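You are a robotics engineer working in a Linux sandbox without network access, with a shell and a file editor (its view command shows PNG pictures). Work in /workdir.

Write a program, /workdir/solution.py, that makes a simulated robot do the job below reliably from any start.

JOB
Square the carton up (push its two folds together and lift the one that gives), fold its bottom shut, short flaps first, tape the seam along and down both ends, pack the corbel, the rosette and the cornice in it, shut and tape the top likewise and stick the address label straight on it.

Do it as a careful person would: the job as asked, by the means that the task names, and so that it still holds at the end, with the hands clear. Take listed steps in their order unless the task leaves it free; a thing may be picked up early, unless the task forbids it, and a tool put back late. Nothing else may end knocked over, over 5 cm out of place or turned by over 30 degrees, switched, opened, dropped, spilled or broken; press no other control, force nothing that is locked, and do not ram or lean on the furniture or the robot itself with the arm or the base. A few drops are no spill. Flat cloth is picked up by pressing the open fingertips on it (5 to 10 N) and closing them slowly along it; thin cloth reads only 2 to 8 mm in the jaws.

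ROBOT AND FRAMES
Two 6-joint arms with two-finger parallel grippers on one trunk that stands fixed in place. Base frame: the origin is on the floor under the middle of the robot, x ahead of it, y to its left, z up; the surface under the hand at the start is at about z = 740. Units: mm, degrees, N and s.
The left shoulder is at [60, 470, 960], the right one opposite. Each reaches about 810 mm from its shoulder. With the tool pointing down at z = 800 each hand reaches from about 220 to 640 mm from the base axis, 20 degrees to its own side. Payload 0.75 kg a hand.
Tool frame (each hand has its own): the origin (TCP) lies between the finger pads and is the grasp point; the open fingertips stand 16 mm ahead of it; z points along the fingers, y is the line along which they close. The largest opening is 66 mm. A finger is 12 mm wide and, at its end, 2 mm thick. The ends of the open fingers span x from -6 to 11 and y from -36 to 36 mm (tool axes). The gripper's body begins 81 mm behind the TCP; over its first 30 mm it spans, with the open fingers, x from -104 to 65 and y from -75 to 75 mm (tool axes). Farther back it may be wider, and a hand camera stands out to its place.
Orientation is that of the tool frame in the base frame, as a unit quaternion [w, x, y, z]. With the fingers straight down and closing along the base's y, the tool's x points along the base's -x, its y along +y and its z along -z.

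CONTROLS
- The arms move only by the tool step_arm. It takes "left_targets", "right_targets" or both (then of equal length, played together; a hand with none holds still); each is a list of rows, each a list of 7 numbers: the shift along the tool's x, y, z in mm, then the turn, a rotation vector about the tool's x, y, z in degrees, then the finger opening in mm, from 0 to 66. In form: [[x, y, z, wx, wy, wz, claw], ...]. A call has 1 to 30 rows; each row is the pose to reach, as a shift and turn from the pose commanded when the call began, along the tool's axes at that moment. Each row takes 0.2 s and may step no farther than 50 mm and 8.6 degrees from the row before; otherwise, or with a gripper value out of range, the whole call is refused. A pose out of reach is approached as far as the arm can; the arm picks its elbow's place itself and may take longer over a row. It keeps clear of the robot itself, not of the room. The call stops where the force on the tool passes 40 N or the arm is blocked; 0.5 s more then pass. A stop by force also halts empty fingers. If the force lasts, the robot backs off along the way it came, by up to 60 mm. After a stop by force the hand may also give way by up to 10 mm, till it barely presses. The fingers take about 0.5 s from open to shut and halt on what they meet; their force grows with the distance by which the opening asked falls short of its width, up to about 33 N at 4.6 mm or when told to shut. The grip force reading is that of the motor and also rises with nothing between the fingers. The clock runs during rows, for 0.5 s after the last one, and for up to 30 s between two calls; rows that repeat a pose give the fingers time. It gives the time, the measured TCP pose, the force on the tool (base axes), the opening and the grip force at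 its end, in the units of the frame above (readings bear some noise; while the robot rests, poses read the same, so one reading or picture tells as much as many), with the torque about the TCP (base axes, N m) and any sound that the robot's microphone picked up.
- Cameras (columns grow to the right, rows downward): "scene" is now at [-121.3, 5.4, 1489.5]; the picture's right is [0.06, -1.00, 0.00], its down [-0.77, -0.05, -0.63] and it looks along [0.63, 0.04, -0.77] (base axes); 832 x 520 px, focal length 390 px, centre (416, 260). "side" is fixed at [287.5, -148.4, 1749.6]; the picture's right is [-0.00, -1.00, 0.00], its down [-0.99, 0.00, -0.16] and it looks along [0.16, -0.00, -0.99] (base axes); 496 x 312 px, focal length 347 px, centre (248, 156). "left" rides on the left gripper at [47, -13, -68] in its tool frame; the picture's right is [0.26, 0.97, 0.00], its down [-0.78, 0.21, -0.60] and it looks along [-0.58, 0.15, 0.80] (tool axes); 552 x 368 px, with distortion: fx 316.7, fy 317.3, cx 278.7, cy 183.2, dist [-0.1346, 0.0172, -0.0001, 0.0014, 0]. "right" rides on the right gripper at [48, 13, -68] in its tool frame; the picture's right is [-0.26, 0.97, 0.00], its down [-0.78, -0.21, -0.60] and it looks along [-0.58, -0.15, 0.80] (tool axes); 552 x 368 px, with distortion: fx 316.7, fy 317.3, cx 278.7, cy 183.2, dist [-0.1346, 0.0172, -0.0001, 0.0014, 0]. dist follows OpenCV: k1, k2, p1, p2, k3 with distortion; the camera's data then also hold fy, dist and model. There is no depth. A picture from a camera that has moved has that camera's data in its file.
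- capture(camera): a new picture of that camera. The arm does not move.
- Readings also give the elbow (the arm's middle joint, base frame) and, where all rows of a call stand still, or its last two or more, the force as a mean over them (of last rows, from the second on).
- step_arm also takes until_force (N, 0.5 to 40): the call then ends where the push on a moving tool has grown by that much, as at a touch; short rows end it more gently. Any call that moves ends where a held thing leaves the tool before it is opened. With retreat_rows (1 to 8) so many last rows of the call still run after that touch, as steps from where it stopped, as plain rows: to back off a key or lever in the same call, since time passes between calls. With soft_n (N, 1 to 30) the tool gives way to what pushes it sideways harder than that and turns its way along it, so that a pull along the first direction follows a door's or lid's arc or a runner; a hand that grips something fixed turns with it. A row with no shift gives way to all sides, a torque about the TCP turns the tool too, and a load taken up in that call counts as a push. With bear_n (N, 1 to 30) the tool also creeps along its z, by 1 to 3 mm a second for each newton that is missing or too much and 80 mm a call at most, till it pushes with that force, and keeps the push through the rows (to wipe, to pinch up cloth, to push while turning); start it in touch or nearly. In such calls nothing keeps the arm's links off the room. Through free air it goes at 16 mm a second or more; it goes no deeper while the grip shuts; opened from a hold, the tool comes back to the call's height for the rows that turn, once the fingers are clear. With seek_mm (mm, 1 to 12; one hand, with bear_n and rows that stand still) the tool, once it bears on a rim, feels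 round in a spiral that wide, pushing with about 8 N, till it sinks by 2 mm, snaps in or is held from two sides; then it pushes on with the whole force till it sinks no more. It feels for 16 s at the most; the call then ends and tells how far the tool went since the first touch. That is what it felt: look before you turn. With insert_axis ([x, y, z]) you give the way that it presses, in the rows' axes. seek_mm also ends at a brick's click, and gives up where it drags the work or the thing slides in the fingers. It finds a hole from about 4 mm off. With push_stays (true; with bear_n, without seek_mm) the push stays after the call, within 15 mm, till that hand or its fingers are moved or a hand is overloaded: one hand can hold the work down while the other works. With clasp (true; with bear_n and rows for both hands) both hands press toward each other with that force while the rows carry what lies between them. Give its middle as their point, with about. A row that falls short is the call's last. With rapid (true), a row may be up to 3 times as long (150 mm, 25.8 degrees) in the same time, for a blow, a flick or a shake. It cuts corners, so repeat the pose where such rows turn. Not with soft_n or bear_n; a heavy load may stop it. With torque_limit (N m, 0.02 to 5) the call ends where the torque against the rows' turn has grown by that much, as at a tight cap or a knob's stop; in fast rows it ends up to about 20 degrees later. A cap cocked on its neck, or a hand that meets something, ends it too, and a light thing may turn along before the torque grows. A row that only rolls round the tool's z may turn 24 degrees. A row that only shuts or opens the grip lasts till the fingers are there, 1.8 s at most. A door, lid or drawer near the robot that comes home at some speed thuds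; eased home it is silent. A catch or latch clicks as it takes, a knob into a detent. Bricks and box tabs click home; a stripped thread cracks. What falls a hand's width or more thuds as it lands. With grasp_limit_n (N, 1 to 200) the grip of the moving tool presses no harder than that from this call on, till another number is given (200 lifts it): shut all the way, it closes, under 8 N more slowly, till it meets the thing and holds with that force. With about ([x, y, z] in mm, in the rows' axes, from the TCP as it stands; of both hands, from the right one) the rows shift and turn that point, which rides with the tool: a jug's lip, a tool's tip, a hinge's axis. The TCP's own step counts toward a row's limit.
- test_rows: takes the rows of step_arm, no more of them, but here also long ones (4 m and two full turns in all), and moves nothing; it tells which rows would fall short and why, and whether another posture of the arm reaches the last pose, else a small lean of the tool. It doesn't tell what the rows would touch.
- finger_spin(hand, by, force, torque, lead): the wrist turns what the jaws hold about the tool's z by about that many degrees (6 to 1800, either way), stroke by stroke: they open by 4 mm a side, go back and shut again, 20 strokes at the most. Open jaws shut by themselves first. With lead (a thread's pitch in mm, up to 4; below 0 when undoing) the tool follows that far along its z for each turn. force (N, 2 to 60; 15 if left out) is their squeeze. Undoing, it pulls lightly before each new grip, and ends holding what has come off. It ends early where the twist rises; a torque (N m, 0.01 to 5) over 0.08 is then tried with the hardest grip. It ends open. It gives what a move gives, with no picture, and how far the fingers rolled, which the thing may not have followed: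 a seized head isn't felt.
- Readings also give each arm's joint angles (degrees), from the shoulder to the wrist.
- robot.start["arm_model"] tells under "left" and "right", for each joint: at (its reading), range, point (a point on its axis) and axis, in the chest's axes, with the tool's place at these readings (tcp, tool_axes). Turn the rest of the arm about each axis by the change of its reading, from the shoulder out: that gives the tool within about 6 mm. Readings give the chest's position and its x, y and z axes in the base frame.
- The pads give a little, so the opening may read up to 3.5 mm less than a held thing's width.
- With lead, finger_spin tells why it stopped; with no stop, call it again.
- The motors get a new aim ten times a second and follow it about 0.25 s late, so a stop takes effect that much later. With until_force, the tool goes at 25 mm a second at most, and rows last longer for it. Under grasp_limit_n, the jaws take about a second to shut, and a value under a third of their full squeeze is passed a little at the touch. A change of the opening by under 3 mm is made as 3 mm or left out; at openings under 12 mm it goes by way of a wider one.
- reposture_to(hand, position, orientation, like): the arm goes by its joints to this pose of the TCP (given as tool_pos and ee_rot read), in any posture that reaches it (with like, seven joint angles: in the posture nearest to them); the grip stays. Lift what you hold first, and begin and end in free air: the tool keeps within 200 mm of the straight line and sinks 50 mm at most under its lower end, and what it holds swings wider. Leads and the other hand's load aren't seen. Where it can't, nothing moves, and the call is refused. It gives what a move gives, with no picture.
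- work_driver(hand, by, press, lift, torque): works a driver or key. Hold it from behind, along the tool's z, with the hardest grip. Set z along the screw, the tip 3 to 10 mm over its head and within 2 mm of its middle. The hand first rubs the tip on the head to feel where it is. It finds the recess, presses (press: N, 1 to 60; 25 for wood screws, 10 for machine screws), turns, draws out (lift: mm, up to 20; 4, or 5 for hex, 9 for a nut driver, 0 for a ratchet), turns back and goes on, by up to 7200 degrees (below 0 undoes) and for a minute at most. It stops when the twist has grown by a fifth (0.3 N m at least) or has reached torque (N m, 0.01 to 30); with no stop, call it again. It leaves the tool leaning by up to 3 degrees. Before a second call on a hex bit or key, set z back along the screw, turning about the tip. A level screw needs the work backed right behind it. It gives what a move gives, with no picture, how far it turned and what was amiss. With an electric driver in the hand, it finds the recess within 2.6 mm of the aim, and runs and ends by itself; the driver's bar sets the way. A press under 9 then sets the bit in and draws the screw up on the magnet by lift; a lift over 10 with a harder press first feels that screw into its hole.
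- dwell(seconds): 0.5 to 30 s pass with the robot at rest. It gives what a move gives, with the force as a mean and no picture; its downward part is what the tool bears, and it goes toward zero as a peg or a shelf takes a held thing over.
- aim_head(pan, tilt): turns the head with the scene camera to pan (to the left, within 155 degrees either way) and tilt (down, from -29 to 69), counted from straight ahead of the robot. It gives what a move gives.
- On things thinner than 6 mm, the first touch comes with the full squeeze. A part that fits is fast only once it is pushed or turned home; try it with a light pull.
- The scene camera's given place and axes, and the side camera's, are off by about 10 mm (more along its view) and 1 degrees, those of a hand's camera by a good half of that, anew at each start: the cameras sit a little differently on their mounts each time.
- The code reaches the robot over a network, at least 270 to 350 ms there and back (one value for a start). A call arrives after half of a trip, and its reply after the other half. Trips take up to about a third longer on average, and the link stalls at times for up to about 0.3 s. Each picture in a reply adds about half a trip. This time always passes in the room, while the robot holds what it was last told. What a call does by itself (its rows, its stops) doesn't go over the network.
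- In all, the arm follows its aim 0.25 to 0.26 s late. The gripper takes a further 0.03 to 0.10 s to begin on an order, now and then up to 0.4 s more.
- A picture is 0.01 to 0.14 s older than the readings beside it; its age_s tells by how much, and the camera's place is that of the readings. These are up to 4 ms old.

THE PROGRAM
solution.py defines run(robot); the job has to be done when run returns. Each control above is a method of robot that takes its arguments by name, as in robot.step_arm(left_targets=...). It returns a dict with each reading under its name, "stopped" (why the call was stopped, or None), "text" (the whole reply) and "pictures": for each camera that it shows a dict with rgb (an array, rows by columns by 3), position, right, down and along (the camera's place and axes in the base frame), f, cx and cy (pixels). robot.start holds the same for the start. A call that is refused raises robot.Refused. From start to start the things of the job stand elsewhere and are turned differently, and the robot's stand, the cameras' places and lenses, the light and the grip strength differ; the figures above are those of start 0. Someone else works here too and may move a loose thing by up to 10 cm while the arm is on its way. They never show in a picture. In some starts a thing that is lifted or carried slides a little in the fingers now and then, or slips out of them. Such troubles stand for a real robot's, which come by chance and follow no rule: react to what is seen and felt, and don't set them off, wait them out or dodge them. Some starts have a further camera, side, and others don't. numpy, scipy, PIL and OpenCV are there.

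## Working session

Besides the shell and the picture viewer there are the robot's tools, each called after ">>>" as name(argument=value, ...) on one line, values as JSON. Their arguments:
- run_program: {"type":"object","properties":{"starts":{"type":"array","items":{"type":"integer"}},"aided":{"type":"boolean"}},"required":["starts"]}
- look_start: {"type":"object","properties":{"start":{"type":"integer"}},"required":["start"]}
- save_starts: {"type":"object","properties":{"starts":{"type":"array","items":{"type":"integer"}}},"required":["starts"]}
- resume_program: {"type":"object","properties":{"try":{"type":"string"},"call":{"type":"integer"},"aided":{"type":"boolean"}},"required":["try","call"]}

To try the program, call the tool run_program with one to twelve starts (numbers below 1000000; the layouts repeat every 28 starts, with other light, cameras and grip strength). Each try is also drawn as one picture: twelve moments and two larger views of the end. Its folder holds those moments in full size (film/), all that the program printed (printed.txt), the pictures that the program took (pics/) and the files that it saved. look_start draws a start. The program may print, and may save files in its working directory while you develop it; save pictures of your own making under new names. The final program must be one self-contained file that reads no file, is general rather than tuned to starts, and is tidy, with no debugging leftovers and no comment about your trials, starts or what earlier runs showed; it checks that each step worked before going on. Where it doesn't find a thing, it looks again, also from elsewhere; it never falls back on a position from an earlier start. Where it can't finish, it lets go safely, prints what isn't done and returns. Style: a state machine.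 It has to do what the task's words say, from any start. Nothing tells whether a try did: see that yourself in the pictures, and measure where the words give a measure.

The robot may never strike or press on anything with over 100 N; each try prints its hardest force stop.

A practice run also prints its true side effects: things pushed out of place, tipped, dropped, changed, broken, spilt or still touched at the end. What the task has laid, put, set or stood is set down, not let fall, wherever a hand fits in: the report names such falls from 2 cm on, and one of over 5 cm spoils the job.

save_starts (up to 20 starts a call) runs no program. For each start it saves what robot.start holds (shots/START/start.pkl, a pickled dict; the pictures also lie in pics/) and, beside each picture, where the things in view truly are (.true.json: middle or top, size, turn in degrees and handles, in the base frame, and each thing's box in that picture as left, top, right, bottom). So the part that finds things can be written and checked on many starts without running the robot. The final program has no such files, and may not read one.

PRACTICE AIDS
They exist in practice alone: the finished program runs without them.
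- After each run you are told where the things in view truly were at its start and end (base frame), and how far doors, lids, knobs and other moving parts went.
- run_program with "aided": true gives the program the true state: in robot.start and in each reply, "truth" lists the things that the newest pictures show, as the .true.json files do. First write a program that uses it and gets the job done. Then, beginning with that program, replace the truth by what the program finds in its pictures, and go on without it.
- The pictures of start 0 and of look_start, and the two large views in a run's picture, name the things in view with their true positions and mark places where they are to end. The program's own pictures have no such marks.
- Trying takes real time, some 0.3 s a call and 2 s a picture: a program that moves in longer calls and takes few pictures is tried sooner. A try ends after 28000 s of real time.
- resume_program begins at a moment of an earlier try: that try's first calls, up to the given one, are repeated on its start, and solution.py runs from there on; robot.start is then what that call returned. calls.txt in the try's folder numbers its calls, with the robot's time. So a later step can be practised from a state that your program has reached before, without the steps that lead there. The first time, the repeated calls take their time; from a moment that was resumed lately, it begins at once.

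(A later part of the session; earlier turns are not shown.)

```bash
cd /workdir && cat src/rig.py src/space.py src/shapes.py src/ways.py
```

```text
SAG = vec(0.0, 1.8, 1.2, 2.5, 1.8, 0.0)
FRICTION = vec(0.12, 0.55, 0.55, 0.25, 0.3, 0.2)
STIFFNESS = np.radians(vec(75.0, 130.0, 160.0, 30.0, 60.0, 20.0))


class Trouble(Exception):
    """A step did not work."""


class Arm:
    """One arm: where it is meant to be, what it was told, where it reads, and how its joints give."""

    def __init__(self, hand):
        self.hand = hand
        self.play, self.run, self.nudge = np.zeros(6), np.zeros(6), np.zeros(6)
        self.give = np.c_[SAG, FRICTION, np.zeros((6, 2))]
        self.doubt = np.array([np.diag([(0.3 * s) ** 2, (0.5 * f) ** 2, (0.4 * s) ** 2, 0.04])
                               for s, f in zip(SAG, FRICTION)])
        self.grip, self.load, self.push, self.point = 66.0, 0.0, np.zeros(3), np.zeros(3)
        self.bias, self.cargo = np.zeros(6), np.zeros((0, 3))
        self.reading = self.at = self.told = self.want = self.q = self.q_want = None
        self.force = self.moment = self.opening = self.squeeze = None

    def read(self, reply):
        h = self.hand
        self.reading = pose(reply[h + "_tool_pos"], from_quat(reply[h + "_ee_rot"]))
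        self.at = nudged(self.reading, self.bias)
        self.q = np.delete(np.array(reply[h + "_joint angles"], float), 2)
        q = inverse(h, self.reading, self.q)
        if q is not None and np.abs(q - self.q).max() < 1.0:
            self.q = q
        self.force, self.moment = np.array(reply[h + "_ft_force"]), np.array(reply[h + "_moment"])
        self.opening, self.squeeze = reply[h + "_opening"], reply[h + "_grasp_force"]

    def correct(self, bias):
        """Takes a new estimate of the twist from the read pose of the tool to its true one."""
        self.want, self.at, self.bias = nudged(self.as_read(self.want), bias), nudged(self.reading, bias), bias

    def as_read(self, T):
        return nudged(T, -self.bias)

    def rest_here(self, told=None):
        self.told, self.want, self.q_want = self.reading if told is None else told, self.at, self.q.copy()
        self.play[:] = self.run[:] = 0
        self.keep_order()
        self.doubt[:, 3, 3] += (FRICTION + 0.1) ** 2

    def terms(self, q):
        lever = -jacobian(self.hand, q)[2]
        return np.c_[lever, -self.play, lever * self.load, np.ones(6)]

    def lead(self, q):
        """By how much each joint's command has to differ from its angle."""
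        return self.push @ jacobian(self.hand, q, self.point)[:3] / STIFFNESS - (self.terms(q) * self.give).sum(1)

    def keep_order(self, change=0.0):
        q = inverse(self.hand, self.told, self.q_want)
        if q is not None:
            self.nudge = np.clip(q + change - self.q_want - self.lead(self.q_want), -3, 3)

    def check(self, path):
        q = self.q_want
        for T in path:
            q = inverse(self.hand, self.as_read(T), q)
            if margin(q) < 0:
                raise Trouble(f"the {self.hand} hand cannot reach {np.round(tip_of(T))}")

    def order(self, T):
        """The command that makes the soft joints come to rest at T."""
        q = inverse(self.hand, self.as_read(T), self.q_want)
        dq = q - self.q_want
        self.play = np.clip(self.play + dq / 0.2, -1, 1)
        self.run = np.where(dq * self.run >= 0, self.run + dq, dq)
        self.nudge *= math.exp(-np.abs(dq[:3]).max() / 1.5 - np.abs(dq[3:]).max() / 4.0)
        self.want, self.q_want = T, q
        return forward(self.hand, q + self.lead(q) + self.nudge)[0]

    def learn(self):
        """After a move through free air: a Kalman step on each joint's sag and friction."""
        q = inverse(self.hand, self.told, self.q)
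        if q is None:
            return
        for j, x in enumerate(self.terms(self.q_want)):
            if abs(self.run[j]) > 1.0:
                P = self.doubt[j]
                P[3, 3] += 0.01
                gain = P @ x / (x @ P @ x + (0.03 if j < 3 else 0.1))
                self.give[j] += gain * np.clip(self.q[j] - q[j] - x @ self.give[j], -1.5, 1.5)
                P -= np.outer(gain, x @ P)
        self.give[:, 1] = np.clip(self.give[:, 1], 0.3 * FRICTION, 2.5 * FRICTION)
        self.run[:] = 0
        self.keep_order()

    def trim(self):
        """Changes the command by the distance between the wanted and the read pose."""
        error = self.q_want - self.q
        error[np.abs(error) < 0.08] = 0
        play = np.where((error * self.play > 0.5 * np.abs(error)) | (error == 0), self.play, 0.7 * np.sign(error))
        change = 0.9 * error + self.give[:, 1] * (play - self.play)
        self.play = play
        self.keep_order(change)


class Rig:
    """Moves both arms along paths of base-frame poses."""

    def __init__(self, robot):
        self.robot = robot
        self.left, self.right = Arm("left"), Arm("right")
        self.arms = {"left": self.left, "right": self.right}
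        self.clock, self.reply, self.sounds = 0.0, None, []
        self.read(robot.start)
        for arm in self.arms.values():
            arm.rest_here()

    def read(self, reply):
        for arm in self.arms.values():
            arm.read(reply)
        self.clock, self.reply = reply["clock"], reply
        self.sounds += [word for line in reply.get("text", "").splitlines() if line.startswith("heard:")
                        for word in line[6:].replace(",", " ").split()]

    def other(self, hand):
        return self.right if hand == "left" else self.left

    def look(self, camera):
        return Camera(self.robot.capture(camera=camera)["pictures"][camera])

    def wait(self, seconds):
        self.read(self.robot.dwell(seconds=seconds))

    def move(self, left=None, right=None, speed=150.0, grips=None, hold=0, may_stop=False, **options):
        """Runs through the poses given for each hand (lists of equal length). If it may stop, it tells why it did."""
        paths = {h: [p] if isinstance(p, np.ndarray) else list(p)
                 for h, p in (("left", left), ("right", right)) if p is not None}
        for h, g in (grips or {}).items():
            self.arms[h].grip = g
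        step, twist = min(speed * 0.2, 36.0), min(max(speed * 0.045, 2.0), 6.0)
        rows = {h: [] for h in paths}
        for k in range(max(len(p) for p in paths.values())):
            legs = {h: (p[min(k, len(p)) - 1] if k else self.arms[h].want, p[min(k, len(p) - 1)])
                    for h, p in paths.items()}
            n = max(1, math.ceil(max(max(d / step, a / twist) for d, a in (gap(*leg) for leg in legs.values()))))
            for h, leg in legs.items():
                rows[h] += [blend(*leg, (i + 1) / n) for i in range(n)]
        for h in rows:
            self.arms[h].check(rows[h])
            rows[h] += rows[h][-1:] * hold
        count, hitches = len(next(iter(rows.values()))), 0
        while count:
            wants, done = {h: arm.want for h, arm in self.arms.items()}, math.ceil(count / math.ceil(count / 28))
            stop = self.send({h: r[:done] for h, r in rows.items()}, options)
            if stop and self.harmless(stop) and hitches < 2:
                done = int(np.argmin([sum(sum(gap(r[k], self.arms[h].at)) for h, r in rows.items()) for k in range(done)]))
                rows, hitches = {h: rows.get(h, [wants[h]] * count) for h in SIDE}, hitches + 1
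            elif stop and may_stop:
                return stop
            elif stop:
                raise Trouble(f"a move was stopped ({stop.split(';')[0]})")
            rows, count = {h: r[done:] for h, r in rows.items()}, count - done
        return None

    def harmless(self, stop):
        """Whether a stop only tells of a row that fell short, or of a pinch that eased in a hand that carries nothing."""
        return stop == "out of reach" or "left the tool" in stop and not any(
            arm.load for h, arm in self.arms.items() if h + " hand" in stop)

    def send(self, rows, options):
        orders = {h: [self.arms[h].order(T) for T in r] for h, r in rows.items()}
        jumps = [gap(self.arms[h].told, o[0]) for h, o in orders.items()]
        extra = math.ceil(max(max(d / 48.0, a / 8.3) for d, a in jumps)) - 1
        targets = {}
        for h, o in orders.items():
            arm = self.arms[h]
            o[:0] = [blend(arm.told, o[0], (i + 1) / (extra + 1)) for i in range(extra)]
            steps = [inv(arm.told) @ T for T in o]
            targets[h + "_targets"] = [[*D[:3, 3].tolist(), *rotvec(D[:3, :3]).tolist(), float(arm.grip)] for D in steps]
        self.read(self.robot.step_arm(**targets, **options))
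        stop = self.reply["stopped"]
        for h, o in orders.items():
            arm = self.arms[h]
            if h + " hand out of reach" in self.reply["text"]:
                stop = stop or "out of reach"
                arm.rest_here(forward(h, arm.q + arm.lead(arm.q))[0])
            elif not self.reply["stopped"] and "bear_n" not in options:
                arm.told = o[-1]
            elif stop and "row's line" in self.reply["text"]:
                line = [blend(A, B, s) for A, B in zip([arm.told] + o, o) for s in np.linspace(0, 1, 6)]
                arm.rest_here(min(line, key=lambda T: np.dot(gap(T, arm.reading), (1.0, 0.5))))
            else:
                arm.rest_here()
        if stop and "now the measured one" in self.reply["text"]:
            for arm in self.arms.values():
                arm.rest_here()
        return stop

    def settle(self, *hands, within=1.5, rounds=3):
        """Trims the commands till the hands read where they are meant to be."""
        for _ in range(rounds):
            off = [h for h in hands if np.dot(gap(self.arms[h].at, self.arms[h].want), (1.0, 1.0)) > within + 0.5]
            if not off:
                return
            for h in off:
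                self.arms[h].trim()
            self.send({h: [self.arms[h].want] * 2 for h in off}, {})

    def go(self, left=None, right=None, within=1.5, **options):
        """A move through free air that ends where it is meant to."""
        self.move(left, right, **options)
        hands = [h for h, p in (("left", left), ("right", right)) if p is not None]
        for h in hands:
            self.arms[h].learn()
        self.settle(*hands, within=within)

    def touch(self, hand, T, push, reach=12.0):
        """Goes to T and on along the push till the tool stops following; then it bears there with that push."""
        arm, way = self.arms[hand], unit(push)
        arm.push = np.asarray(push, float)
        for beyond in np.arange(0.0, reach + 0.1, 3.0):
            if self.move(**{hand: shifted(T, beyond * way)}, speed=40, hold=1, may_stop=True):
                return True
            lag = (arm.want[:3, 3] - arm.at[:3, 3]) @ way
            if lag > 1.5:
                play = arm.play.copy()
                arm.order(shifted(arm.want, -lag * way))
                arm.play = play
                self.move(**{hand: arm.want}, may_stop=True)
                return True
        return False

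    def press(self, hand, T, force):
        """Feels for the surface under the fingertips at about T, and bears down on it."""
        arm = self.arms[hand]
        self.touch(hand, T, -6 * EZ)
        for push in (force, force - 3, force - 6):
            arm.push = -push * EZ
            if not self.move(**{hand: arm.want}, hold=1, may_stop=True):
                return

    def bear(self, paths, force):
        """Comes down on the first pose of each hand's path and presses on along the rest of it."""
        self.move(**{h: [p[0] @ pose(-3 * EZ)] * 6 + p[1:] for h, p in paths.items()}, speed=50, may_stop=True, bear_n=force)

    def fingers(self, hand, opening, **options):
        self.arms[hand].grip = opening
        self.read(self.robot.step_arm(**{hand + "_targets": [[0.0] * 6 + [float(opening)]] * 2}, **options))
        stop, wants = self.reply["stopped"], (self.left.want, self.right.want)
        if stop and "now the measured one" in self.reply["text"]:
            for arm in self.arms.values():
                arm.rest_here()
            if self.harmless(stop):
                self.move(*wants, hold=1)
        return self.arms[hand].opening


TABLE, DECK = 740.0, 833.0


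def cs(degrees):
    return math.cos(math.radians(degrees)), math.sin(math.radians(degrees))


def tip(point, R):
    """The tool pose that has the middle between the fingertips at a point."""
    return pose(np.asarray(point, float) - 16.0 * R[:, 2], R)


def tip_of(T):
    return T[:3, 3] + 16.0 * T[:3, 2]


def raised(T, height):
    return shifted(T, height * EZ)


def heading_of(T):
    return math.degrees(math.atan2(T[1, 0], T[0, 0]))


def placed(x, y, z, heading):
    return pose(vec(x, y, z), turn(EZ, heading))


def bearing(hand, point):
    d = point - shoulder(hand)
    return math.degrees(math.atan2(d[1], d[0]))


def lattice(x, y, z, step=19.0):
    """Points on the faces of a box."""
    axes = [np.linspace(a, b, max(2, math.ceil(abs(b - a) / step) + 1)) for a, b in (x, y, z)]
    P = np.stack(np.meshgrid(*axes, indexing="ij"), -1).reshape(-1, 3)
    return P[((P == P.min(0)) | (P == P.max(0))).any(1)]


BODY = np.vstack([lattice((-22, 22), (-75, 75), (-135, -81)), lattice((-104, -66), (-24, 24), (-137, -98)),
                  lattice((28, 65), (-28, 28), (-100, -60)), lattice((-32, 32), (-32, 32), (-225, -135), 32.0)])


def fingers_at(opening):
    """Points on the outer corners of both fingers, in the tool frame."""
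    return np.array([(a * (6 + 0.3 * d), b * (opening / 2 + 2 + 0.27 * d), 16.0 - d)
                     for d in (0, 8, 16, 30, 45, 60, 80) for a in (-1, 0, 1) for b in (-1, 1)])


def clearance(points, solids):
    """For each set of points, its least distance from the solids."""
    return np.min([(points @ s.normals.T - s.offsets).max(-1).min(-1) for s in solids], axis=0)


def swing(angle, radius, off):
    """How far inward of its hinge and how high a point is that stands off the outer face of a folding flap."""
    c, s = cs(angle)
    return radius * s - off * c, radius * c + off * s


class Frame:
    """Coordinates on a thing: s along its heading, n to the left of that, z up from a level on it."""

    def __init__(self, foot, level=0.0):
        self.heading = heading_of(foot)
        self.T = placed(*(foot[:3, 3] + level * EZ), self.heading)

    def point(self, s, n, z):
        return apply(self.T, vec(s, n, z))

    def vector(self, s, n, z):
        return self.T[:3, :3] @ vec(s, n, z)

    def tip(self, s, n, z, heading=0.0, lean=0.0, roll=0.0, tilt=0.0):
        """Fingertips at a point; a tilt tips the fingers to the left of their heading."""
        h = self.heading + heading
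        return tip(self.point(s, n, z), turn(vec(*cs(h), 0), tilt) @ aim(h, lean, roll))


WARM, PALE, PINK, DARK = (1.0, 0.0, -0.8), (0.5, 0.3, 0.2), (1.2, -0.6, -0.3), (-0.33, -0.34, -0.33)


def finger_solids(opening, grow=0.0, length=70.0):
    def ring(side, d):
        x0, x1 = -1.75 - 0.354 * d - grow, 7.78 + 0.203 * d + grow
        inner, outer = opening / 2 - 1.09 + 0.096 * d - grow, opening / 2 + 0.4 + 0.43 * d + grow
        return [(x, side * y, 16.0 - d) for x, y in ((x0, inner), (x1, inner), (x1, outer), (x0, outer))]
    return [Solid(ring(side, -grow), ring(side, length)) for side in (-1, 1)]


def extruded(profile, y):
    return Solid(*[[(x, side, z) for x, z in profile] for side in y])


CORBEL = Shape([block((-42.5, -34), (-24, 24), (0, 50)),
                extruded([(-34, 0), (-5, 0), (-5, 37), (-17, 46.5), (-26, 46), (-34, 42)], (-21, 21)),
                extruded([(-5, 0), (10, 0), (10, 28), (-5, 37)], (-21, 21)),
                extruded([(10, 0), (42.5, 0), (42.5, 19), (30, 24), (10, 28)], (-21, 21))], PALE, doubt=0.6)
CORNICE = Shape([block((-55, 55), (-22, 22), (0, 18.5)), block((-54.5, 54.5), (5, 22), (18.5, 34))]
                + [block((x - 6.5, x + 6.5), (-14.5, 5), (18.5, 29)) for x in range(-42, 43, 21)], WARM)
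ROSETTE = Shape([block((-26, 26), (-26, 26), (0, 21))], PINK)
FLAT = Shape([block((-48, 48), (-30, 181.5), (0, 3)), block((-124, 124), (-27, 177), (0, 3)),
              block((-120, 120), (-177, -33), (0, 3)), block((-44, 44), (30, 181.5), (6, 9)),
              block((-120, 120), (33, 178), (6, 9)), block((-48, 48), (-180.5, 30), (7.5, 10.5)),
              block((-124, 124), (-177, 28), (7.5, 10.5))], WARM, 0.3)
LABEL = Shape([block((-38, 38), (-57, 57), (-0.3, 0))], PALE, 0.0)
FEEDER = block((-62, 62), (-36, 88), (-75, -2))
HANDLE = [(24, -16), (38, -16), (42, -12), (42, 12), (38, 16), (24, 16), (20, 12), (20, -12)]
GUN = Shape([drum(-104.5, 58, 54, (-24, 24), 24), Solid(*[[(x, y, z) for y, z in HANDLE] for x in (-296, -164)]),
             drum(0, 0, 12, (-24, 24), 10)], (1.0, -0.4, -0.6), 0.4, 0.3)
ITEMS = {"corbel": CORBEL, "rosette": ROSETTE, "cornice": CORNICE}
ROBOT_DECK = block((-130, 190), (-700, 700), (790, DECK - 1))
UPRIGHT, SHUT = (0, 0, 0, 0), (90, 90, 90, 90)


def carton(upper, lower, skew=0.0):
    """The opened carton about its middle. For each end, the angles of its flaps at -s, +s, +n and -n."""
    solids = []
    for k, (heading, out, wide, high) in enumerate(((180, 105, 75, 44), (0, 105, 75, 44), (90, 75, 105, 48), (-90, 75, 105, 48))):
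        wall = pose(out * vec(*cs(heading), 0), turn(EZ, heading))
        solids.append(block((-1.5, 1.5), (-wide - 1.5, wide + 1.5), (-high, high)).moved(wall))
        for end, angle in ((1, upper[k]), (-1, lower[k])):
            flap = block((-1.5, 1.5), (3 - wide, wide - 3), (0, 76 * end))
            solids.append(flap.moved(wall @ pose(end * high * EZ, turn(EY, -end * angle))))
    shear = np.eye(4)
    shear[:2, 1] = cs(skew)[::-1]
    return Shape([s.moved(shear) for s in solids], WARM, 0.5, 0.3)


def arm_solids(arm, grow=7.0):
    joints = forward(arm.hand, arm.q)[1]
    boxes = (((-22, 22), (-75, 75), (-135, -81)), ((-105, 0), (-25, 25), (-149, -98)),
             ((0, 65), (-28, 28), (-100, -59)), ((-35, 35), (-38, 38), (-233, -135)))
    hand = [block(*[(a - grow, b + grow) for a, b in box]) for box in boxes] + finger_solids(arm.opening, 0.6 * grow, 95.0)
    return [rod(joints[0] - 130 * EZ, joints[0], 63 + grow), rod(joints[0], joints[2], 68 + grow),
            rod(joints[2], joints[3], 48 + grow)] + [s.moved(arm.at) for s in hand]


def by_joints(arm, start, end):
    """The path on which the joints turn evenly from one posture to another."""
    n = math.ceil(np.abs((end - start) * vec(2, 2, 1.5, 1, 1, 1)).max() / 5.01 + 1e-6)
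    return [nudged(forward(arm.hand, start + (end - start) * s)[0], arm.bias) for s in np.linspace(0, 1, n + 1)[1:]]


def around(hand, A, B):
    """The two level paths round the shoulder on which the tool turns about the vertical, and little else."""
    S, M = shoulder(hand), B[:3, :3] @ A[:3, :3].T
    yaw = math.degrees(math.atan2(M[1, 0] - M[0, 1], M[0, 0] + M[1, 1]))
    rest = rotvec(turn(EZ, -yaw) @ M)
    ends = [vec(np.hypot(*(T[:2, 3] - S[:2])), bearing(hand, T[:3, 3]), T[2, 3]) for T in (A, B)]
    for yaw in (yaw, yaw - math.copysign(360, yaw)):
        path, steps = [], max(gap(A, B)[0] / 28, abs(yaw) / 5.8, np.linalg.norm(rest) / 5.8, 1)
        for u in np.linspace(0, 1, math.ceil(steps) + 1)[1:]:
            r, a, z = ends[0] * (1 - u) + ends[1] * u
            path.append(pose(vec(*(S[:2] + r * vec(*cs(a))), z), turn(EZ, yaw * u) @ from_rotvec(rest * u) @ A[:3, :3]))
        yield path


def stretch(arm, T):
    """How far the wrist is from the shoulder."""
    T = arm.as_read(T)
    return np.linalg.norm(T[:3, 3] - HAND * T[:3, 2] - shoulder(arm.hand))


def at_ease(arm, T):
    """Whether the arm reaches T with its wrist bent down and with room to give."""
    if stretch(arm, T) > 590:
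        return False
    q = posture(arm.hand, arm.as_read(T))
    return margin(q) > 6 and q[4] > 18


def easiest(arm, point):
    """The fingertips at a point, leaning away from the shoulder no more than the arm's length asks."""
    for lean in range(12, 50):
        T = tip(point, aim(bearing(arm.hand, point), lean))
        if stretch(arm, T) < 575 + 0.3 * lean:
            return T
    raise Trouble(f"the {arm.hand} hand cannot reach {np.round(point)}")


def lifted(arm, T, height):
    """A pose raised, and drawn toward the shoulder where the arm would else be too short."""
    T = raised(T, height)
    wrist = T[:3, 3] - HAND * T[:3, 2] - shoulder(arm.hand)
    over = math.hypot(*wrist[:2]) - math.sqrt(max(580 ** 2 - wrist[2] ** 2, 1))
    return shifted(T, -max(over, 0) * unit(wrist * (1, 1, 0))) if height > 0 else T


class Ways:
    """Takes a hand through free air, round the room, the things that the eyes know of and the other arm."""

    def __init__(self, rig, eyes):
        self.rig, self.eyes, self.edge, self.back = rig, eyes, 190.0, 655.0

    def obstacles(self, hand, but=None):
        room = [block((self.edge, 1100), (-800, 1100), (500, TABLE)), block((-200, -90), (-70, 70), (800, 1600)),
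                block((self.back, 1100), (-320, 1100), (TABLE, TABLE + 340)), block((-200, 1100), (-900, -700), (0, 2000)),
                block((self.edge + 90, 1100), (270, 1100), (TABLE, TABLE + 70))]
        return room + self.eyes.blockers(but) + (arm_solids(self.rig.other(hand), 0.0) if hand else [])

    def room(self, hand, poses, opening, solids, fingers=True):
        """The distance of the hand and what it holds from the solids at each pose."""
        points = np.vstack([BODY, fingers_at(opening), self.rig.arms[hand].cargo]) if fingers else BODY
        return clearance(np.array([apply(T, points) for T in poses]), solids)

    def routes(self, arm, T, end):
        """Paths from where the arm is to the posture end at T, the low ones first."""
        hand, heights = arm.hand, [tip_of(P)[2] for P in (arm.want, T)]
        level = max(heights) - np.array(heights)
        for lifts in (level, level + 45, np.zeros(2), level + 90, level + 150, level + 220, level * 0 + 60):
            A, B = (lifted(arm, P, lift) for P, lift in zip((arm.want, T), lifts))
            up, down = dense([arm.want, A], 28), dense([T, B], 28)
            (m0, rise), (m1, fall) = (follow(hand, map(arm.as_read, p), q) for p, q in ((up, arm.q_want), (down, end)))
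            if min(m0, m1) > 0:
                for path in around(hand, A, B):
                    least, angles = follow(hand, map(arm.as_read, path), rise[-1])
                    if least > 2 and np.abs(angles[-1] - fall[-1]).max() < 1:
                        yield up + path + down[-2::-1] + [T]
                yield up + by_joints(arm, rise[-1], fall[-1]) + down[-2::-1] + [T]

    def transit(self, hand, T, grip=None, speed=170.0, within=1.5):
        """Goes to T on the lowest way that is free."""
        arm = self.rig.arms[hand]
        self.eyes.relax(hand)
        opening, solids, end = max(arm.opening, grip or 0), self.obstacles(hand), posture(hand, arm.as_read(T))
        if margin(end) < 0:
            raise Trouble(f"the {hand} hand cannot reach {np.round(tip_of(T))}")
        best, way = -np.inf, None
        for path in self.routes(arm, T, end):
            path = [arm.want] + path
            room = self.room(hand, path, opening, solids)
            run = np.cumsum([0] + [np.dot(gap(A, B), (1, 2)) for A, B in zip(path, path[1:])])
            spare = (room - np.minimum(32, np.minimum(room[0] + 0.15 * run, room[-1] + 0.15 * (run[-1] - run)))).min()
            if spare > best + 3:
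                best, way = spare, path[1:]
            if best > -8:
                break
        if best < -26:
            raise Trouble(f"there is no free way for the {hand} hand")
        grip = arm.grip if grip is None else grip
        self.rig.go(**{hand: way}, speed=speed, within=within, grips={hand: max(grip, arm.grip)})
        arm.grip = grip
```

```bash
cd /workdir && cat src/eyes.py src/dev.py; cat mk.sh lg.sh v.sh
```

```text
# How each thing's colour differs from the table's: mean and spread of brightness, red over green, green over blue.
TINTS = {"carton": [((0.35, 0.22, 0.38), (0.5, 0.12, 0.17))], "corbel": [((0.85, -0.05, 0.0), (0.3, 0.13, 0.16))],
         "rosette": [((0.6, 0.24, 0.04), (0.35, 0.09, 0.13))], "cornice": [((0.3, 0.2, 0.72), (0.55, 0.13, 0.2))],
         "gun": [((-0.35, 1.0, 0.23), (0.6, 0.25, 0.2)), ((-0.05, 0.46, 0.95), (0.6, 0.15, 0.25))],
         "label": [((0.85, 0.03, 0.08), (0.35, 0.15, 0.16))]}
# Each thing's shape, the headings at which its plan is tried, and the turns that the plan does not tell apart.
SOUGHT = {"carton": (FLAT, range(-45, 50, 5), (0,)), "gun": (GUN, range(0, 360, 10), (0,)),
          "cornice": (CORNICE, range(0, 180, 12), (0, 180)), "rosette": (ROSETTE, range(0, 90, 15), (0,)),
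          "corbel": (CORBEL, range(0, 180, 12), (0, 180)), "label": (LABEL, range(-135, -40, 10), (0,))}


def lever(d):
    """Turns a twist about one point into the same motion about a point that lies d from it."""
    A = np.eye(6)
    A[:3, 3:] = np.radians(np.cross(np.eye(3), d)).T
    return A


def along(R):
    return np.kron(np.eye(2), R)


def lying(shift, angle, height=0.7):
    """The covariance of a thing that lies level."""
    return np.diag(vec(shift, shift, height, 0.3, 0.3, angle) ** 2)


class Chart:
    """A level of the work area as a view shows it from above, in colours that count from the table's."""

    STEP = 4.0

    def __init__(self, view, z, blockers):
        self.xs, self.ys = np.arange(-40.0, 800.0, self.STEP), np.arange(-720.0, 300.0, self.STEP)
        self.points = np.stack([*np.meshgrid(self.xs, self.ys, indexing="ij"), np.full((len(self.xs), len(self.ys)), z)], -1)
        camera, eye = view.camera, view.camera.T[:3, 3]
        rays = self.points.reshape(-1, 3) - eye
        clear = (nearest(blockers, eye, rays) > 1) & (rays @ camera.T[:3, 2] > 0.5 * np.linalg.norm(rays, axis=1))
        self.seen = (camera.sample(self.points, view.free) > 0.5) & clear.reshape(self.points.shape[:2])
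        tints = camera.sample(self.points, view.log) @ np.float32([[1 / 3, 1, 0], [1 / 3, -1, 1], [1 / 3, 0, -1]])
        x, y = self.points[..., 0], self.points[..., 1]
        table = tints[self.seen & (x > 300) & (x < 660) & (y > -250)]
        table = table if len(table) > 50 else tints.reshape(-1, 3)
        usual = np.median(table[table[:, 2] <= np.percentile(table[:, 2], 40)], axis=0)
        for _ in range(4):
            usual = np.average(table, 0, np.exp(-0.5 * (((table - usual) / (0.4, 0.08, 0.1)) ** 2).sum(1)) + 1e-12)
        self.tints = tints - usual

    def likeness(self, name):
        return np.max([np.exp(-0.3 * (((self.tints - m) / s) ** 2).sum(-1)) for m, s in TINTS[name]], axis=0)

    def near_edge(self):
        """Where the table begins: a step in brightness all along it, or else under the robot's deck."""
        seen = self.seen[6:] & self.seen[:-6] & (self.ys > -600)
        step = self.tints[6:, :, 0] - self.tints[:-6, :, 0]
        rise = [np.percentile(s[k], 35) if k.sum() > 40 and x < 420 else 0.0 for x, s, k in zip(self.xs[3:], step, seen)]
        return self.xs[3 + np.argmax(np.convolve(rise, np.ones(5), "same"))] if max(rise) > 0.35 else 190.0

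    def places(self, name, shape, headings, count=5):
        """Where, and how turned, the shape's plan covers the thing's colour best, with none of it around."""
        like = np.float32((self.likeness(name) - 0.3) * self.seen)
        corners = np.vstack([s.corners for s in shape.solids])[:, :2]
        half = int(np.linalg.norm(corners, axis=1).max() / self.STEP) + 6
        scores = []
        for heading in headings:
            plan = np.zeros((2 * half + 1,) * 2, np.uint8)
            for s in shape.at(placed(0, 0, 0, heading)):
                cv2.fillConvexPoly(plan, cv2.convexHull(np.int32(np.rint(s.corners[:, 1::-1] / self.STEP)) + half), 1)
            ring = cv2.dilate(plan, np.ones((11, 11), np.uint8)) - cv2.dilate(plan, np.ones((3, 3), np.uint8))
            inside, around_it = [cv2.filter2D(image, -1, np.float32(k / k.sum()), borderType=cv2.BORDER_CONSTANT)
                                 for image, k in ((like, plan), (np.maximum(like, 0), ring))]
            scores.append(inside - 0.8 * around_it)
        best, turned = np.max(scores, axis=0), np.argmax(scores, axis=0)
        for _ in range(count):
            i, j = np.unravel_index(np.argmax(best), best.shape)
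            if best[i, j] > 0.03:
                yield self.xs[i], self.ys[j], headings[turned[i, j]], float(best[i, j])
            best[max(i - 10, 0):i + 11, max(j - 10, 0):j + 11] = -1


class Eyes:
    """One Kalman filter for where the things are and for how far the cameras and hands are off."""

    SLOTS = ("scene", "left", "right", "glance", "carton", "corbel", "rosette", "cornice", "gun", "label")

    def __init__(self, rig):
        self.rig, self.places, self.shapes, self.mounts, self.view = rig, {}, {}, {}, None
        self.slot = {name: slice(6 * i, 6 * i + 6) for i, name in enumerate(self.SLOTS)}
        self.errors = {name: np.zeros(6) for name in self.SLOTS[:4]}
        self.P = np.eye(6 * len(self.SLOTS))
        self.reset("scene", np.diag(vec(9, 9, 14, 1.0, 1.0, 1.0) ** 2))
        for hand in SIDE:
            self.reset(hand, np.diag(vec(3, 3, 3.5, 3, 3, 3) ** 2))

    def reset(self, name, covariance):
        k = self.slot[name]
        self.P[k], self.P[:, k] = 0, 0
        self.P[k, k] = covariance

    def expect(self, name, T, covariance, shape=None):
        self.places[name], self.shapes[name] = T, shape or self.shapes[name]
        self.reset(name, covariance)

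    def loosen(self, name, covariance):
        self.P[self.slot[name], self.slot[name]] += covariance

    def forget(self, name):
        self.places.pop(name, None)

    def relax(self, hand):
        """Drops the part of a hand's correction that holds only near its last look."""
        self.rig.arms[hand].correct(self.errors[hand])

    def calibrate(self, hand, camera):
        """Finds where a hand's camera sits from how it sees the open fingers."""
        arm = self.rig.arms[hand]
        camera.T = inv(arm.reading) @ camera.T
        eye = pose(camera.T[:3, 3])
        fingers = Shape([s.moved(inv(eye)) for s in finger_solids(arm.opening)], DARK, 0.0)
        fit = Fit(View(camera), fingers, eye, np.diag(vec(5, 4, 6, 0.4, 0.4, 0.4) ** 2))
        self.mounts[hand] = eye @ inv(fit.T) @ camera.T
        return fit.quality > 0.7

    def glance(self, source):
        """Takes a picture and masks the robot in it."""
        camera, arms = self.rig.look(source), self.rig.arms
        hiding = [s for hand, arm in arms.items() if hand != source for s in arm_solids(arm)]
        self.source, self.errors["glance"] = source, np.zeros(6)
        self.reset("glance", np.diag((vec(3, 3, 2.5, 0.6, 0.6, 0.5) * (1.0 if source in arms else 0.2)) ** 2))
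        if source in arms:
            self.relax(source)
            camera.T = arms[source].at @ self.mounts[source]
            hiding += [s.moved(arms[source].at) for s in finger_solids(arms[source].opening, 1.5, 85.0)]
        self.mounted = camera.T
        self.place_camera(camera)
        self.view = View(camera, hiding)

    def place_camera(self, camera):
        error = self.errors[self.source] + self.errors["glance"]
        if self.source in SIDE:
            arm = self.rig.arms[self.source]
            arm.correct(error)
            camera.T = arm.at @ self.mounts[self.source]
        else:
            camera.T = self.mounted @ nudged(np.eye(4), error)

    def sensitivity(self, name):
        """How the twist by which a thing appears off depends on each error."""
        H, p = np.zeros((6, len(self.P))), self.places[name][:3, 3]
        if self.source in SIDE:
            A = lever(p - self.rig.arms[self.source].at[:3, 3])
        else:
            A = lever(p - self.view.camera.T[:3, 3]) @ along(self.view.camera.T[:3, :3])
        H[:, self.slot[name]], H[:, self.slot[self.source]], H[:, self.slot["glance"]] = np.eye(6), -A, -A
        return H

    def blockers(self, but=None):
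        others = {name: T for name, T in self.places.items() if name != but}
        fixed = [ROBOT_DECK] + [FEEDER.moved(T) for name, T in others.items() if name == "label"]
        return fixed + [s for name, T in others.items() for s in self.shapes[name].at(T)]

    def fit(self, name, draws=3000):
        H = self.sensitivity(name)
        spread = H @ self.P @ H.T + np.diag(vec(1, 1, 1, 0.3, 0.3, 0.5) ** 2)
        return Fit(self.view, self.shapes[name], self.places[name], spread, self.blockers(name), draws)

    def take(self, name, fit):
        H, noise = self.sensitivity(name), np.diag(vec(0.8, 0.8, 0.8, 0.4, 0.4, 0.5) ** 2)
        gain = self.P @ H.T @ np.linalg.inv(np.eye(6) + fit.known @ (H @ self.P @ H.T + noise))
        change = gain @ (fit.known + np.linalg.inv(fit.spread)) @ fit.twist
        self.P -= gain @ fit.known @ H @ self.P
        self.P = (self.P + self.P.T) / 2
        for key in self.errors:
            self.errors[key] = self.errors[key] + change[self.slot[key]]
        for key in self.places:
            self.places[key] = nudged(self.places[key], change[self.slot[key]])
        self.place_camera(self.view.camera)

    def spot(self, name, quality=0.48, widely=True):
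        """Whether the last picture shows a thing about where it is expected; its place is then refined."""
        fit, sure = self.fit(name), self.P.copy()
        if widely and fit.quality < 0.7 and fit.count > 5:
            self.loosen(name, lying(9, 4, 1.5))
            wide = self.fit(name, 5000)
            if wide.quality > max(fit.quality + 0.05, quality) and wide.count > fit.count:
                fit = wide
            else:
                self.P = sure
        found = fit.quality > quality and fit.count > 14
        if found:
            self.take(name, fit)
        return found

    def look(self, source, *names):
        self.glance(source)
        return [name for name in names if name in self.places and self.spot(name)]

    def align(self, hand, name):
        """Corrects a hand's place by a thing whose own place is known, if its camera shows enough of it."""
        self.glance(hand)
        return self.spot(name, 0.5, False)

    def search(self, name, foot):
        """Looks for a thing all over the last picture, with its origin at the height foot."""
        shape, headings, turns = SOUGHT[name]
        self.forget(name)
        top = foot + 0.75 * max(s.corners[:, 2].max() for s in shape.solids)
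        blockers, fits = self.blockers(), []
        for x, y, heading, score in Chart(self.view, top, blockers).places(name, shape, headings):
            for extra in turns:
                fit = Fit(self.view, shape, placed(x, y, foot, heading + extra), lying(7, 7, 8), blockers, 1000)
                fits.append((fit.score + score, fit))
            if max(f.quality for _, f in fits) > 0.7:
                break
        if fits:
            fit = max(fits, key=lambda f: f[0])[1]
            eye, p = self.view.camera.T[:3, 3], fit.T[:3, 3]
            p = eye + (p - eye) * (foot - eye[2]) / (p[2] - eye[2])
            self.expect(name, placed(*p, heading_of(fit.T)), lying(8, 5), shape)
            if self.spot(name, 0.7 if name == "label" else 0.62):
                return True
        self.forget(name)
        return False


import pickle, os, time, sys, glob, traceback
from PIL import Image, ImageDraw
np.set_printoptions(precision=1, suppress=True, linewidth=200)
_LOG = open('log.txt', 'w')
def say(*a):
    print(*a, file=_LOG, flush=True)
def ints(v): return '(' + ' '.join(str(int(round(x))) for x in v) + ')'

class Spy:
    """Counts calls and keeps the newest truth."""
    def __init__(self, robot, n=0):
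        self.r, self.n, self.start, self.Refused = robot, n, robot.start, robot.Refused
        self.truth = {}
        self.note(robot.start)
    def note(self, rep):
        for t in rep.get('truth') or []:
            self.truth[t['name']] = dict(t, n=self.n)
    def __getattr__(self, name):
        def f(**kw):
            self.n += 1
            rep = getattr(self.r, name)(**kw)
            self.note(rep)
            if 'bear_n' in kw: say('   bear', rep['text'].split('left joints allow')[-1][-330:].replace('\n', ' | '))
            if rep.get('stopped'): say('   STOP', self.n, [l[:95] for l in rep['text'].split('\n') if 'stopped' in l], where())
            for l in rep['text'].split('\n'):
                if 'sound' in l or 'heard' in l and 'rip' not in l or 'short' in l: say('   ', self.n, l[:200], where())
            return rep
        return f
def where():
    return ' '.join(f'{f.name}:{f.lineno}' for f in traceback.extract_stack() if JOB0 < f.lineno < JOB1 and f.filename == HERE and f.name != 'step')
HERE = where.__code__.co_filename
_src = open(HERE).read().split('\n')
JOB0 = [i for i, l in enumerate(_src) if l.startswith('REST = ')][0]; JOB1 = [i for i, l in enumerate(_src) if l.startswith('import pickle, os')][0]

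def carton_state(spy):
    t = spy.truth
    c = t.get('carton', {})
    s = f"c{ints(c.get('centre',[]))} y{c.get('yaw')} t{c.get('tilt')}{'' if c.get('n')==spy.n else '?'} "
    k = 'carton left wall'
    if k in t: s += f"L={t[k]['now']:.0f}{'' if t[k]['n']==spy.n else '?'} "
    for e in ('bottom', 'top'):
        s += e[0] + '['
        for w in ('left', 'right', 'front', 'back'):
            k = f'carton {w} {e} flap'
            s += (f"{t[k]['now']:.0f}{'' if t[k]['n']==spy.n else '?'} " if k in t else '- ')
        s = s[:-1] + '] '
    return s

def show(rig, tag, cams=('scene',)):
    for c in cams: rig.look(c)
    say(f'#{rig.robot.n} {tag}:', carton_state(rig.robot), '|', *[f"{h[0]} e{ints(a.at[:3,3]-a.want[:3,3])} F{ints(a.force)}" for h, a in rig.arms.items()])

def true_place(spy, name, T, shape):
    t = spy.truth; key = {'gun': 'red tape gun', 'label': 'address label', 'address': 'address label'}.get(name, name)
    if key not in t: return None
    a = t[key]; old = '' if a['n'] == spy.n else '?'
    if name == 'carton':
        if shape is FLAT: return vec(*(vec(*a['centre'][:2]) + 75 * vec(*cs(a['yaw']))), 740), wrap(a['yaw'] + 90 - heading_of(T)), old
        b = t.get('carton back wall')
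        if b is None: return None
        return (vec(*a['centre']) + b['centre']) / 2, wrap(a['yaw'] - heading_of(T), 180), old + ('' if b['n'] == spy.n else '?')
    if name == 'gun': G = gun_true(spy, T); return G[:3, 3], gap(G, T)[1], old
    return vec(*a['centre'][:2], a['foot_top_z'][0] + (key == 'address label')), wrap(a['yaw'] - heading_of(T), 90 if name == 'rosette' else 360), old

_fit, _spot, _glance = Eyes.fit, Eyes.spot, Eyes.glance
OV = {}
def fit_logged(self, name, *a):
    f = _fit(self, name, *a)
    if not a or f.quality > OV['fit'].quality + 0.05: OV['fit'] = f
    return f
def spot_logged(self, name, *a, **k):
    before = self.places[name]; ok = _spot(self, name, *a, **k); f = OV['fit']; T = self.places[name]; spy = self.rig.robot
    tr = true_place(spy, name, T, self.shapes[name])
    if len(f.outline.local) > 5:
        say(f"  {spy.n} {self.source[0]} {name} {'ok' if ok else 'NO'} q{f.quality:.2f} n{f.count:.0f} at{ints(T[:3,3])} h{heading_of(T):.0f} tw{ints(f.twist)}" + (f" err{ints(T[:3,3]-tr[0])} {-tr[1]:.0f}{tr[2]}" if tr else '') + (' ' + carton_state(spy) if name == 'carton' and self.shapes[name] is not FLAT else ''))
        d = ImageDraw.Draw(OV['im']); o = f.outline
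        o.place(T if ok else f.T); off, s, sh = f.view.edges(o, f.shape, 2)
        for p, k, e in zip(o.pixels + .5, s, off): d.rectangle([p[0]-.5, p[1]-.5, p[0]+.4, p[1]+.4], fill=((0, 255, 0) if ok else (255, 255, 0)) if k > .4 and abs(e) < 1.5 else (255, 0, 0))
        OV['im'].save(OV['name'], quality=90)
    return ok
def glance_logged(self, source):
    _glance(self, source)
    OV['im'] = Image.fromarray((255 * (self.view.camera.rgb / 255.) ** 0.7).astype(np.uint8)); OV['name'] = f'ov_{self.rig.robot.n:04d}_{source}.jpg'
    OV['im'].save(OV['name'], quality=90)
    pickle.dump((plain(self, {}), self.view.camera.__dict__, self.view.free > 0, self.rig.robot.truth), open(f'eye_{self.rig.robot.n:04d}.pkl', 'wb'))
Eyes.fit, Eyes.spot, Eyes.glance = fit_logged, spot_logged, glance_logged

def plain(o, memo):
    for k, v in globals().items():
        if v is o and isinstance(o, (Shape, Solid)): return ('__global', k)
    if isinstance(o, dict): return {k: plain(v, memo) for k, v in o.items()}
    if isinstance(o, list): return [plain(v, memo) for v in o]
    if type(o).__name__ in ('Spy', 'View', 'Fake'): return None
    if type(o).__name__ in globals() and hasattr(o, '__dict__'):
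        if id(o) in memo: return ('__ref', id(o))
        memo[id(o)] = 1
        return ('__obj', type(o).__name__, id(o), {k: plain(v, memo) for k, v in o.__dict__.items() if k != 'reply'})
    return o
def unplain(o, memo):
    if isinstance(o, dict): return {k: unplain(v, memo) for k, v in o.items()}
    if isinstance(o, list): return [unplain(v, memo) for v in o]
    if isinstance(o, tuple) and o and isinstance(o[0], str):
        if o[0] == '__global': return globals()[o[1]]
        if o[0] == '__ref': return memo[o[1]]
        if o[0] == '__obj':
            x = memo[o[2]] = object.__new__(globals()[o[1]]); x.__dict__.update(unplain(o[3], memo)); return x
    return o
def mark(job, name=None):
    n = job.rig.robot.n
    pickle.dump((plain(job, {}), job.rig.robot.truth), open(f'mark_{n:04d}.pkl', 'wb'))
    say(f'== {n} t{job.rig.clock:.0f} {name or job.state}')
def resume(robot, spec=None):
    """Finds the mark that matches the moment at which the program is started."""
    st = robot.start; found = []
    for f in sorted(glob.glob(f'/workdir/runs/{spec or "*"}*/mark_0*.pkl'))[::-1]:
        p, truth = pickle.load(open(f, 'rb')); r = p[3]['rig'][3]
        if abs(r['clock'] - st['clock']) < 4 and all(np.abs(r[h][3]['reading'][:3, 3] - st[h + '_tool_pos']).max() < 1.0 for h in SIDE):
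            found.append((abs(r['clock'] - st['clock']), -len(found), f, p, truth))
    _, _, f, p, truth = min(found, key=lambda x: (round(x[0], 1), -x[1]))
    job = unplain(p, {}); job.rig.robot = Spy(robot, int(f[-8:-4])); job.rig.robot.truth = {**truth, **job.rig.robot.truth}
    new = Job(Spy(robot))
    for a, b in ((job, new), (job.left, new.left), (job.right, new.right), (job.eyes, new.eyes), (job.ways, new.ways), (job.rig, new.rig)):
        for k, v in b.__dict__.items(): a.__dict__.setdefault(k, v)
    job.rig.read(st); say('resumed', f); return job
def drive(robot, until=None, spec=None, most=80, state=None):
    job = resume(robot, spec) if robot.start['clock'] > 1 else Job(Spy(robot))
    JOBS[:] = [job]; job.state = state or job.state
    try:
        for _ in range(most):
            if job.state in (None, until) or not hasattr(job, job.state): break
            job.step(); job.rig.wait(0.5); mark(job)
    except Exception as e:
        say('TROUBLE', repr(e), ' '.join(f'{f.name}:{f.lineno}' for f in traceback.extract_tb(e.__traceback__)[2:]))
    say('bias', *[f'{h} {job.eyes.errors[h].round(1)}' for h in ('scene', 'left', 'right')], 'cpu', round(time.process_time()))
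    return job
_take = Job.take
def take_logged(self, name, g):
    say('  take', name, g.hand, 'end', g.end, 'shift', g.shift, 'askew', g.askew, 'lean', g.lean, 'tilt', g.tilt); r = _take(self, name, g)
    say('  opening', self.rig.arms[g.hand].opening); return r
Job.take = take_logged
_touch = Rig.touch
def touch_logged(self, hand, T, push, *a, **k):
    r = _touch(self, hand, T, push, *a, **k); arm = self.arms[hand]
    say('  touch', self.robot.n, hand, r, 'at-T', ints(arm.at[:3, 3] - T[:3, 3]), 'tip', ints(tip_of(arm.at)), 'bias', ints(arm.bias), 'F', ints(arm.force)); return r
Rig.touch = touch_logged
def gun_true(spy, guess):
    from scipy.optimize import least_squares
    t = spy.truth['red tape gun']; c = vec(*t['centre']); d = vec(*t['handles'][0]) - c
    def res(w):
        Rm = guess[:3, :3] @ from_rotvec(w); a = Rm[:, 0]
        return np.r_[Rm @ vec(-93.7, -17.7, 0) - d, 2 * (math.degrees(math.acos(np.clip(Rm[2, 2], -1, 1))) - t['tilt']),
                     2 * math.hypot(a[0], a[1]) * wrap(math.degrees(math.atan2(a[1], a[0])) - t['yaw']) * (abs(a[2]) < 0.9), 0.01 * w]
    return pose(c, guess[:3, :3] @ from_rotvec(least_squares(res, np.zeros(3)).x)) @ pose(vec(140.5, -49.5, 0))
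def DEV_gun(job, rim, hold, st):
    rig = job.rig; rig.look('scene'); R = job.right; G = gun_true(rig.robot, R.at @ inv(hold)); k = inv(rim.T) @ G; g = inv(G) @ R.at
    say(f'   {rig.robot.n} want{ints(st)} true{ints(k[:3,3]-3*EZ)} read{ints((inv(rim.T) @ R.at @ inv(hold))[:3,3]-3*EZ)} psi{math.degrees(math.atan2(k[0,0],-k[2,0])):.0f} hold{ints(g[:3,3])}{ints(rotvec(g[:3,:3]@aim(180).T))} op{R.opening}', rig.sounds, carton_state(rig.robot)[:22])
TRACE = {}
JOBS = []
_move, _fingers = Rig.move, Rig.fingers
def traced(rig, hands, extra=''):
    names = [f.name for f in traceback.extract_stack()]
    cams = [c for k, c in TRACE.items() if k in names]
    if not cams or 'transit' in names or 'touch' in names or 'rest' in names: return
    job = JOBS[0]; F = inv(job.rim().T) if 'carton' in job.eyes.places else np.eye(4)
    for c in cams[0]: rig.look(c)
    say(f'   {rig.robot.n}', where().split()[-1], extra, *[f"{h[0]} w{ints(apply(F, tip_of(rig.arms[h].want)))} e{ints(F[:3,:3] @ (tip_of(rig.arms[h].at)-tip_of(rig.arms[h].want)))} F{ints(F[:3,:3] @ rig.arms[h].force)}" for h in hands], carton_state(rig.robot) if cams[0] else '')
def move_logged(self, left=None, right=None, *a, **k):
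    r = _move(self, left, right, *a, **k); traced(self, [h for h, p in (('left', left), ('right', right)) if p is not None]); return r
def fingers_logged(self, hand, *a, **k):
    r = _fingers(self, hand, *a, **k); traced(self, [hand], f'op{r}'); return r
Rig.move, Rig.fingers = move_logged, fingers_logged
#!/bin/bash
# experiment build: library + job + dev harness + stdin
cd /workdir; cat src/kin.py src/cam.py src/space.py src/fit.py src/shapes.py src/rig.py src/eyes.py src/ways.py src/job.py src/job2.py src/job3.py src/dev.py - > solution.py; python3 -m py_compile solution.py
#!/bin/bash
# lg.sh RUN [from-call] [exclude regex]: terse logs of a run
cd /workdir; for d in $(ls -d runs/${1}*); do echo "#### $d"; awk -v f=${2:-0} 'f==0{p=1} /^== /{if($2>=f)p=1} p||/TROUBLE|STOP/' $d/log.txt | grep -Ev "${3:-zzzz}" | cut -c1-${W:-190}; tail -3 $d/printed.txt; done
#!/bin/bash
# v.sh [pattern] [cols] [scale] [first] [last] [crop]: log and montage of the newest run (OV=1: overlays)
cd /workdir/tmp; rm -f m1.png; R=${RUN:+$(ls -d ../runs/$RUN* | tail -1)}; R=${R:-$(ls -d ../runs/* | tail -1)}; [ -z "$Q" ] && { cat $R/log.txt | grep -v "${X:-zzzz}" | cut -c1-${W:-200}; tail -5 $R/printed.txt; }
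python3 - "$R" "$@" <<'P'
import sys,glob,os,re
from PIL import Image
import numpy as np
from mont import mont
a=sys.argv[1:]+[None]*6
ov=os.environ.get('OV')
fs=[f for f in sorted(glob.glob(f'{a[0]}/ov_*.jpg' if ov else f'{a[0]}/pics/*.png')) if not os.path.basename(f).startswith('000_') and re.search(a[1] or '',os.path.basename(f))][int(a[4] or 0):int(a[5] or 999)]
ims=[]
for f in fs:
    im=Image.open(f).convert('RGB')
    if not ov: im=Image.fromarray((255*(np.array(im)/255.)**0.7).astype(np.uint8))
    if 'scene' in f: im=im.crop(eval(a[6]) if a[6] else (140,60,692,428))
    elif 'side' not in f: im=im.rotate(180)
    ims.append(im)
if ims: mont(ims,'m1.png',int(a[2] or 4),float(a[3] or 0.8),labels=[os.path.basename(f)[:-4] for f in fs])
P
```

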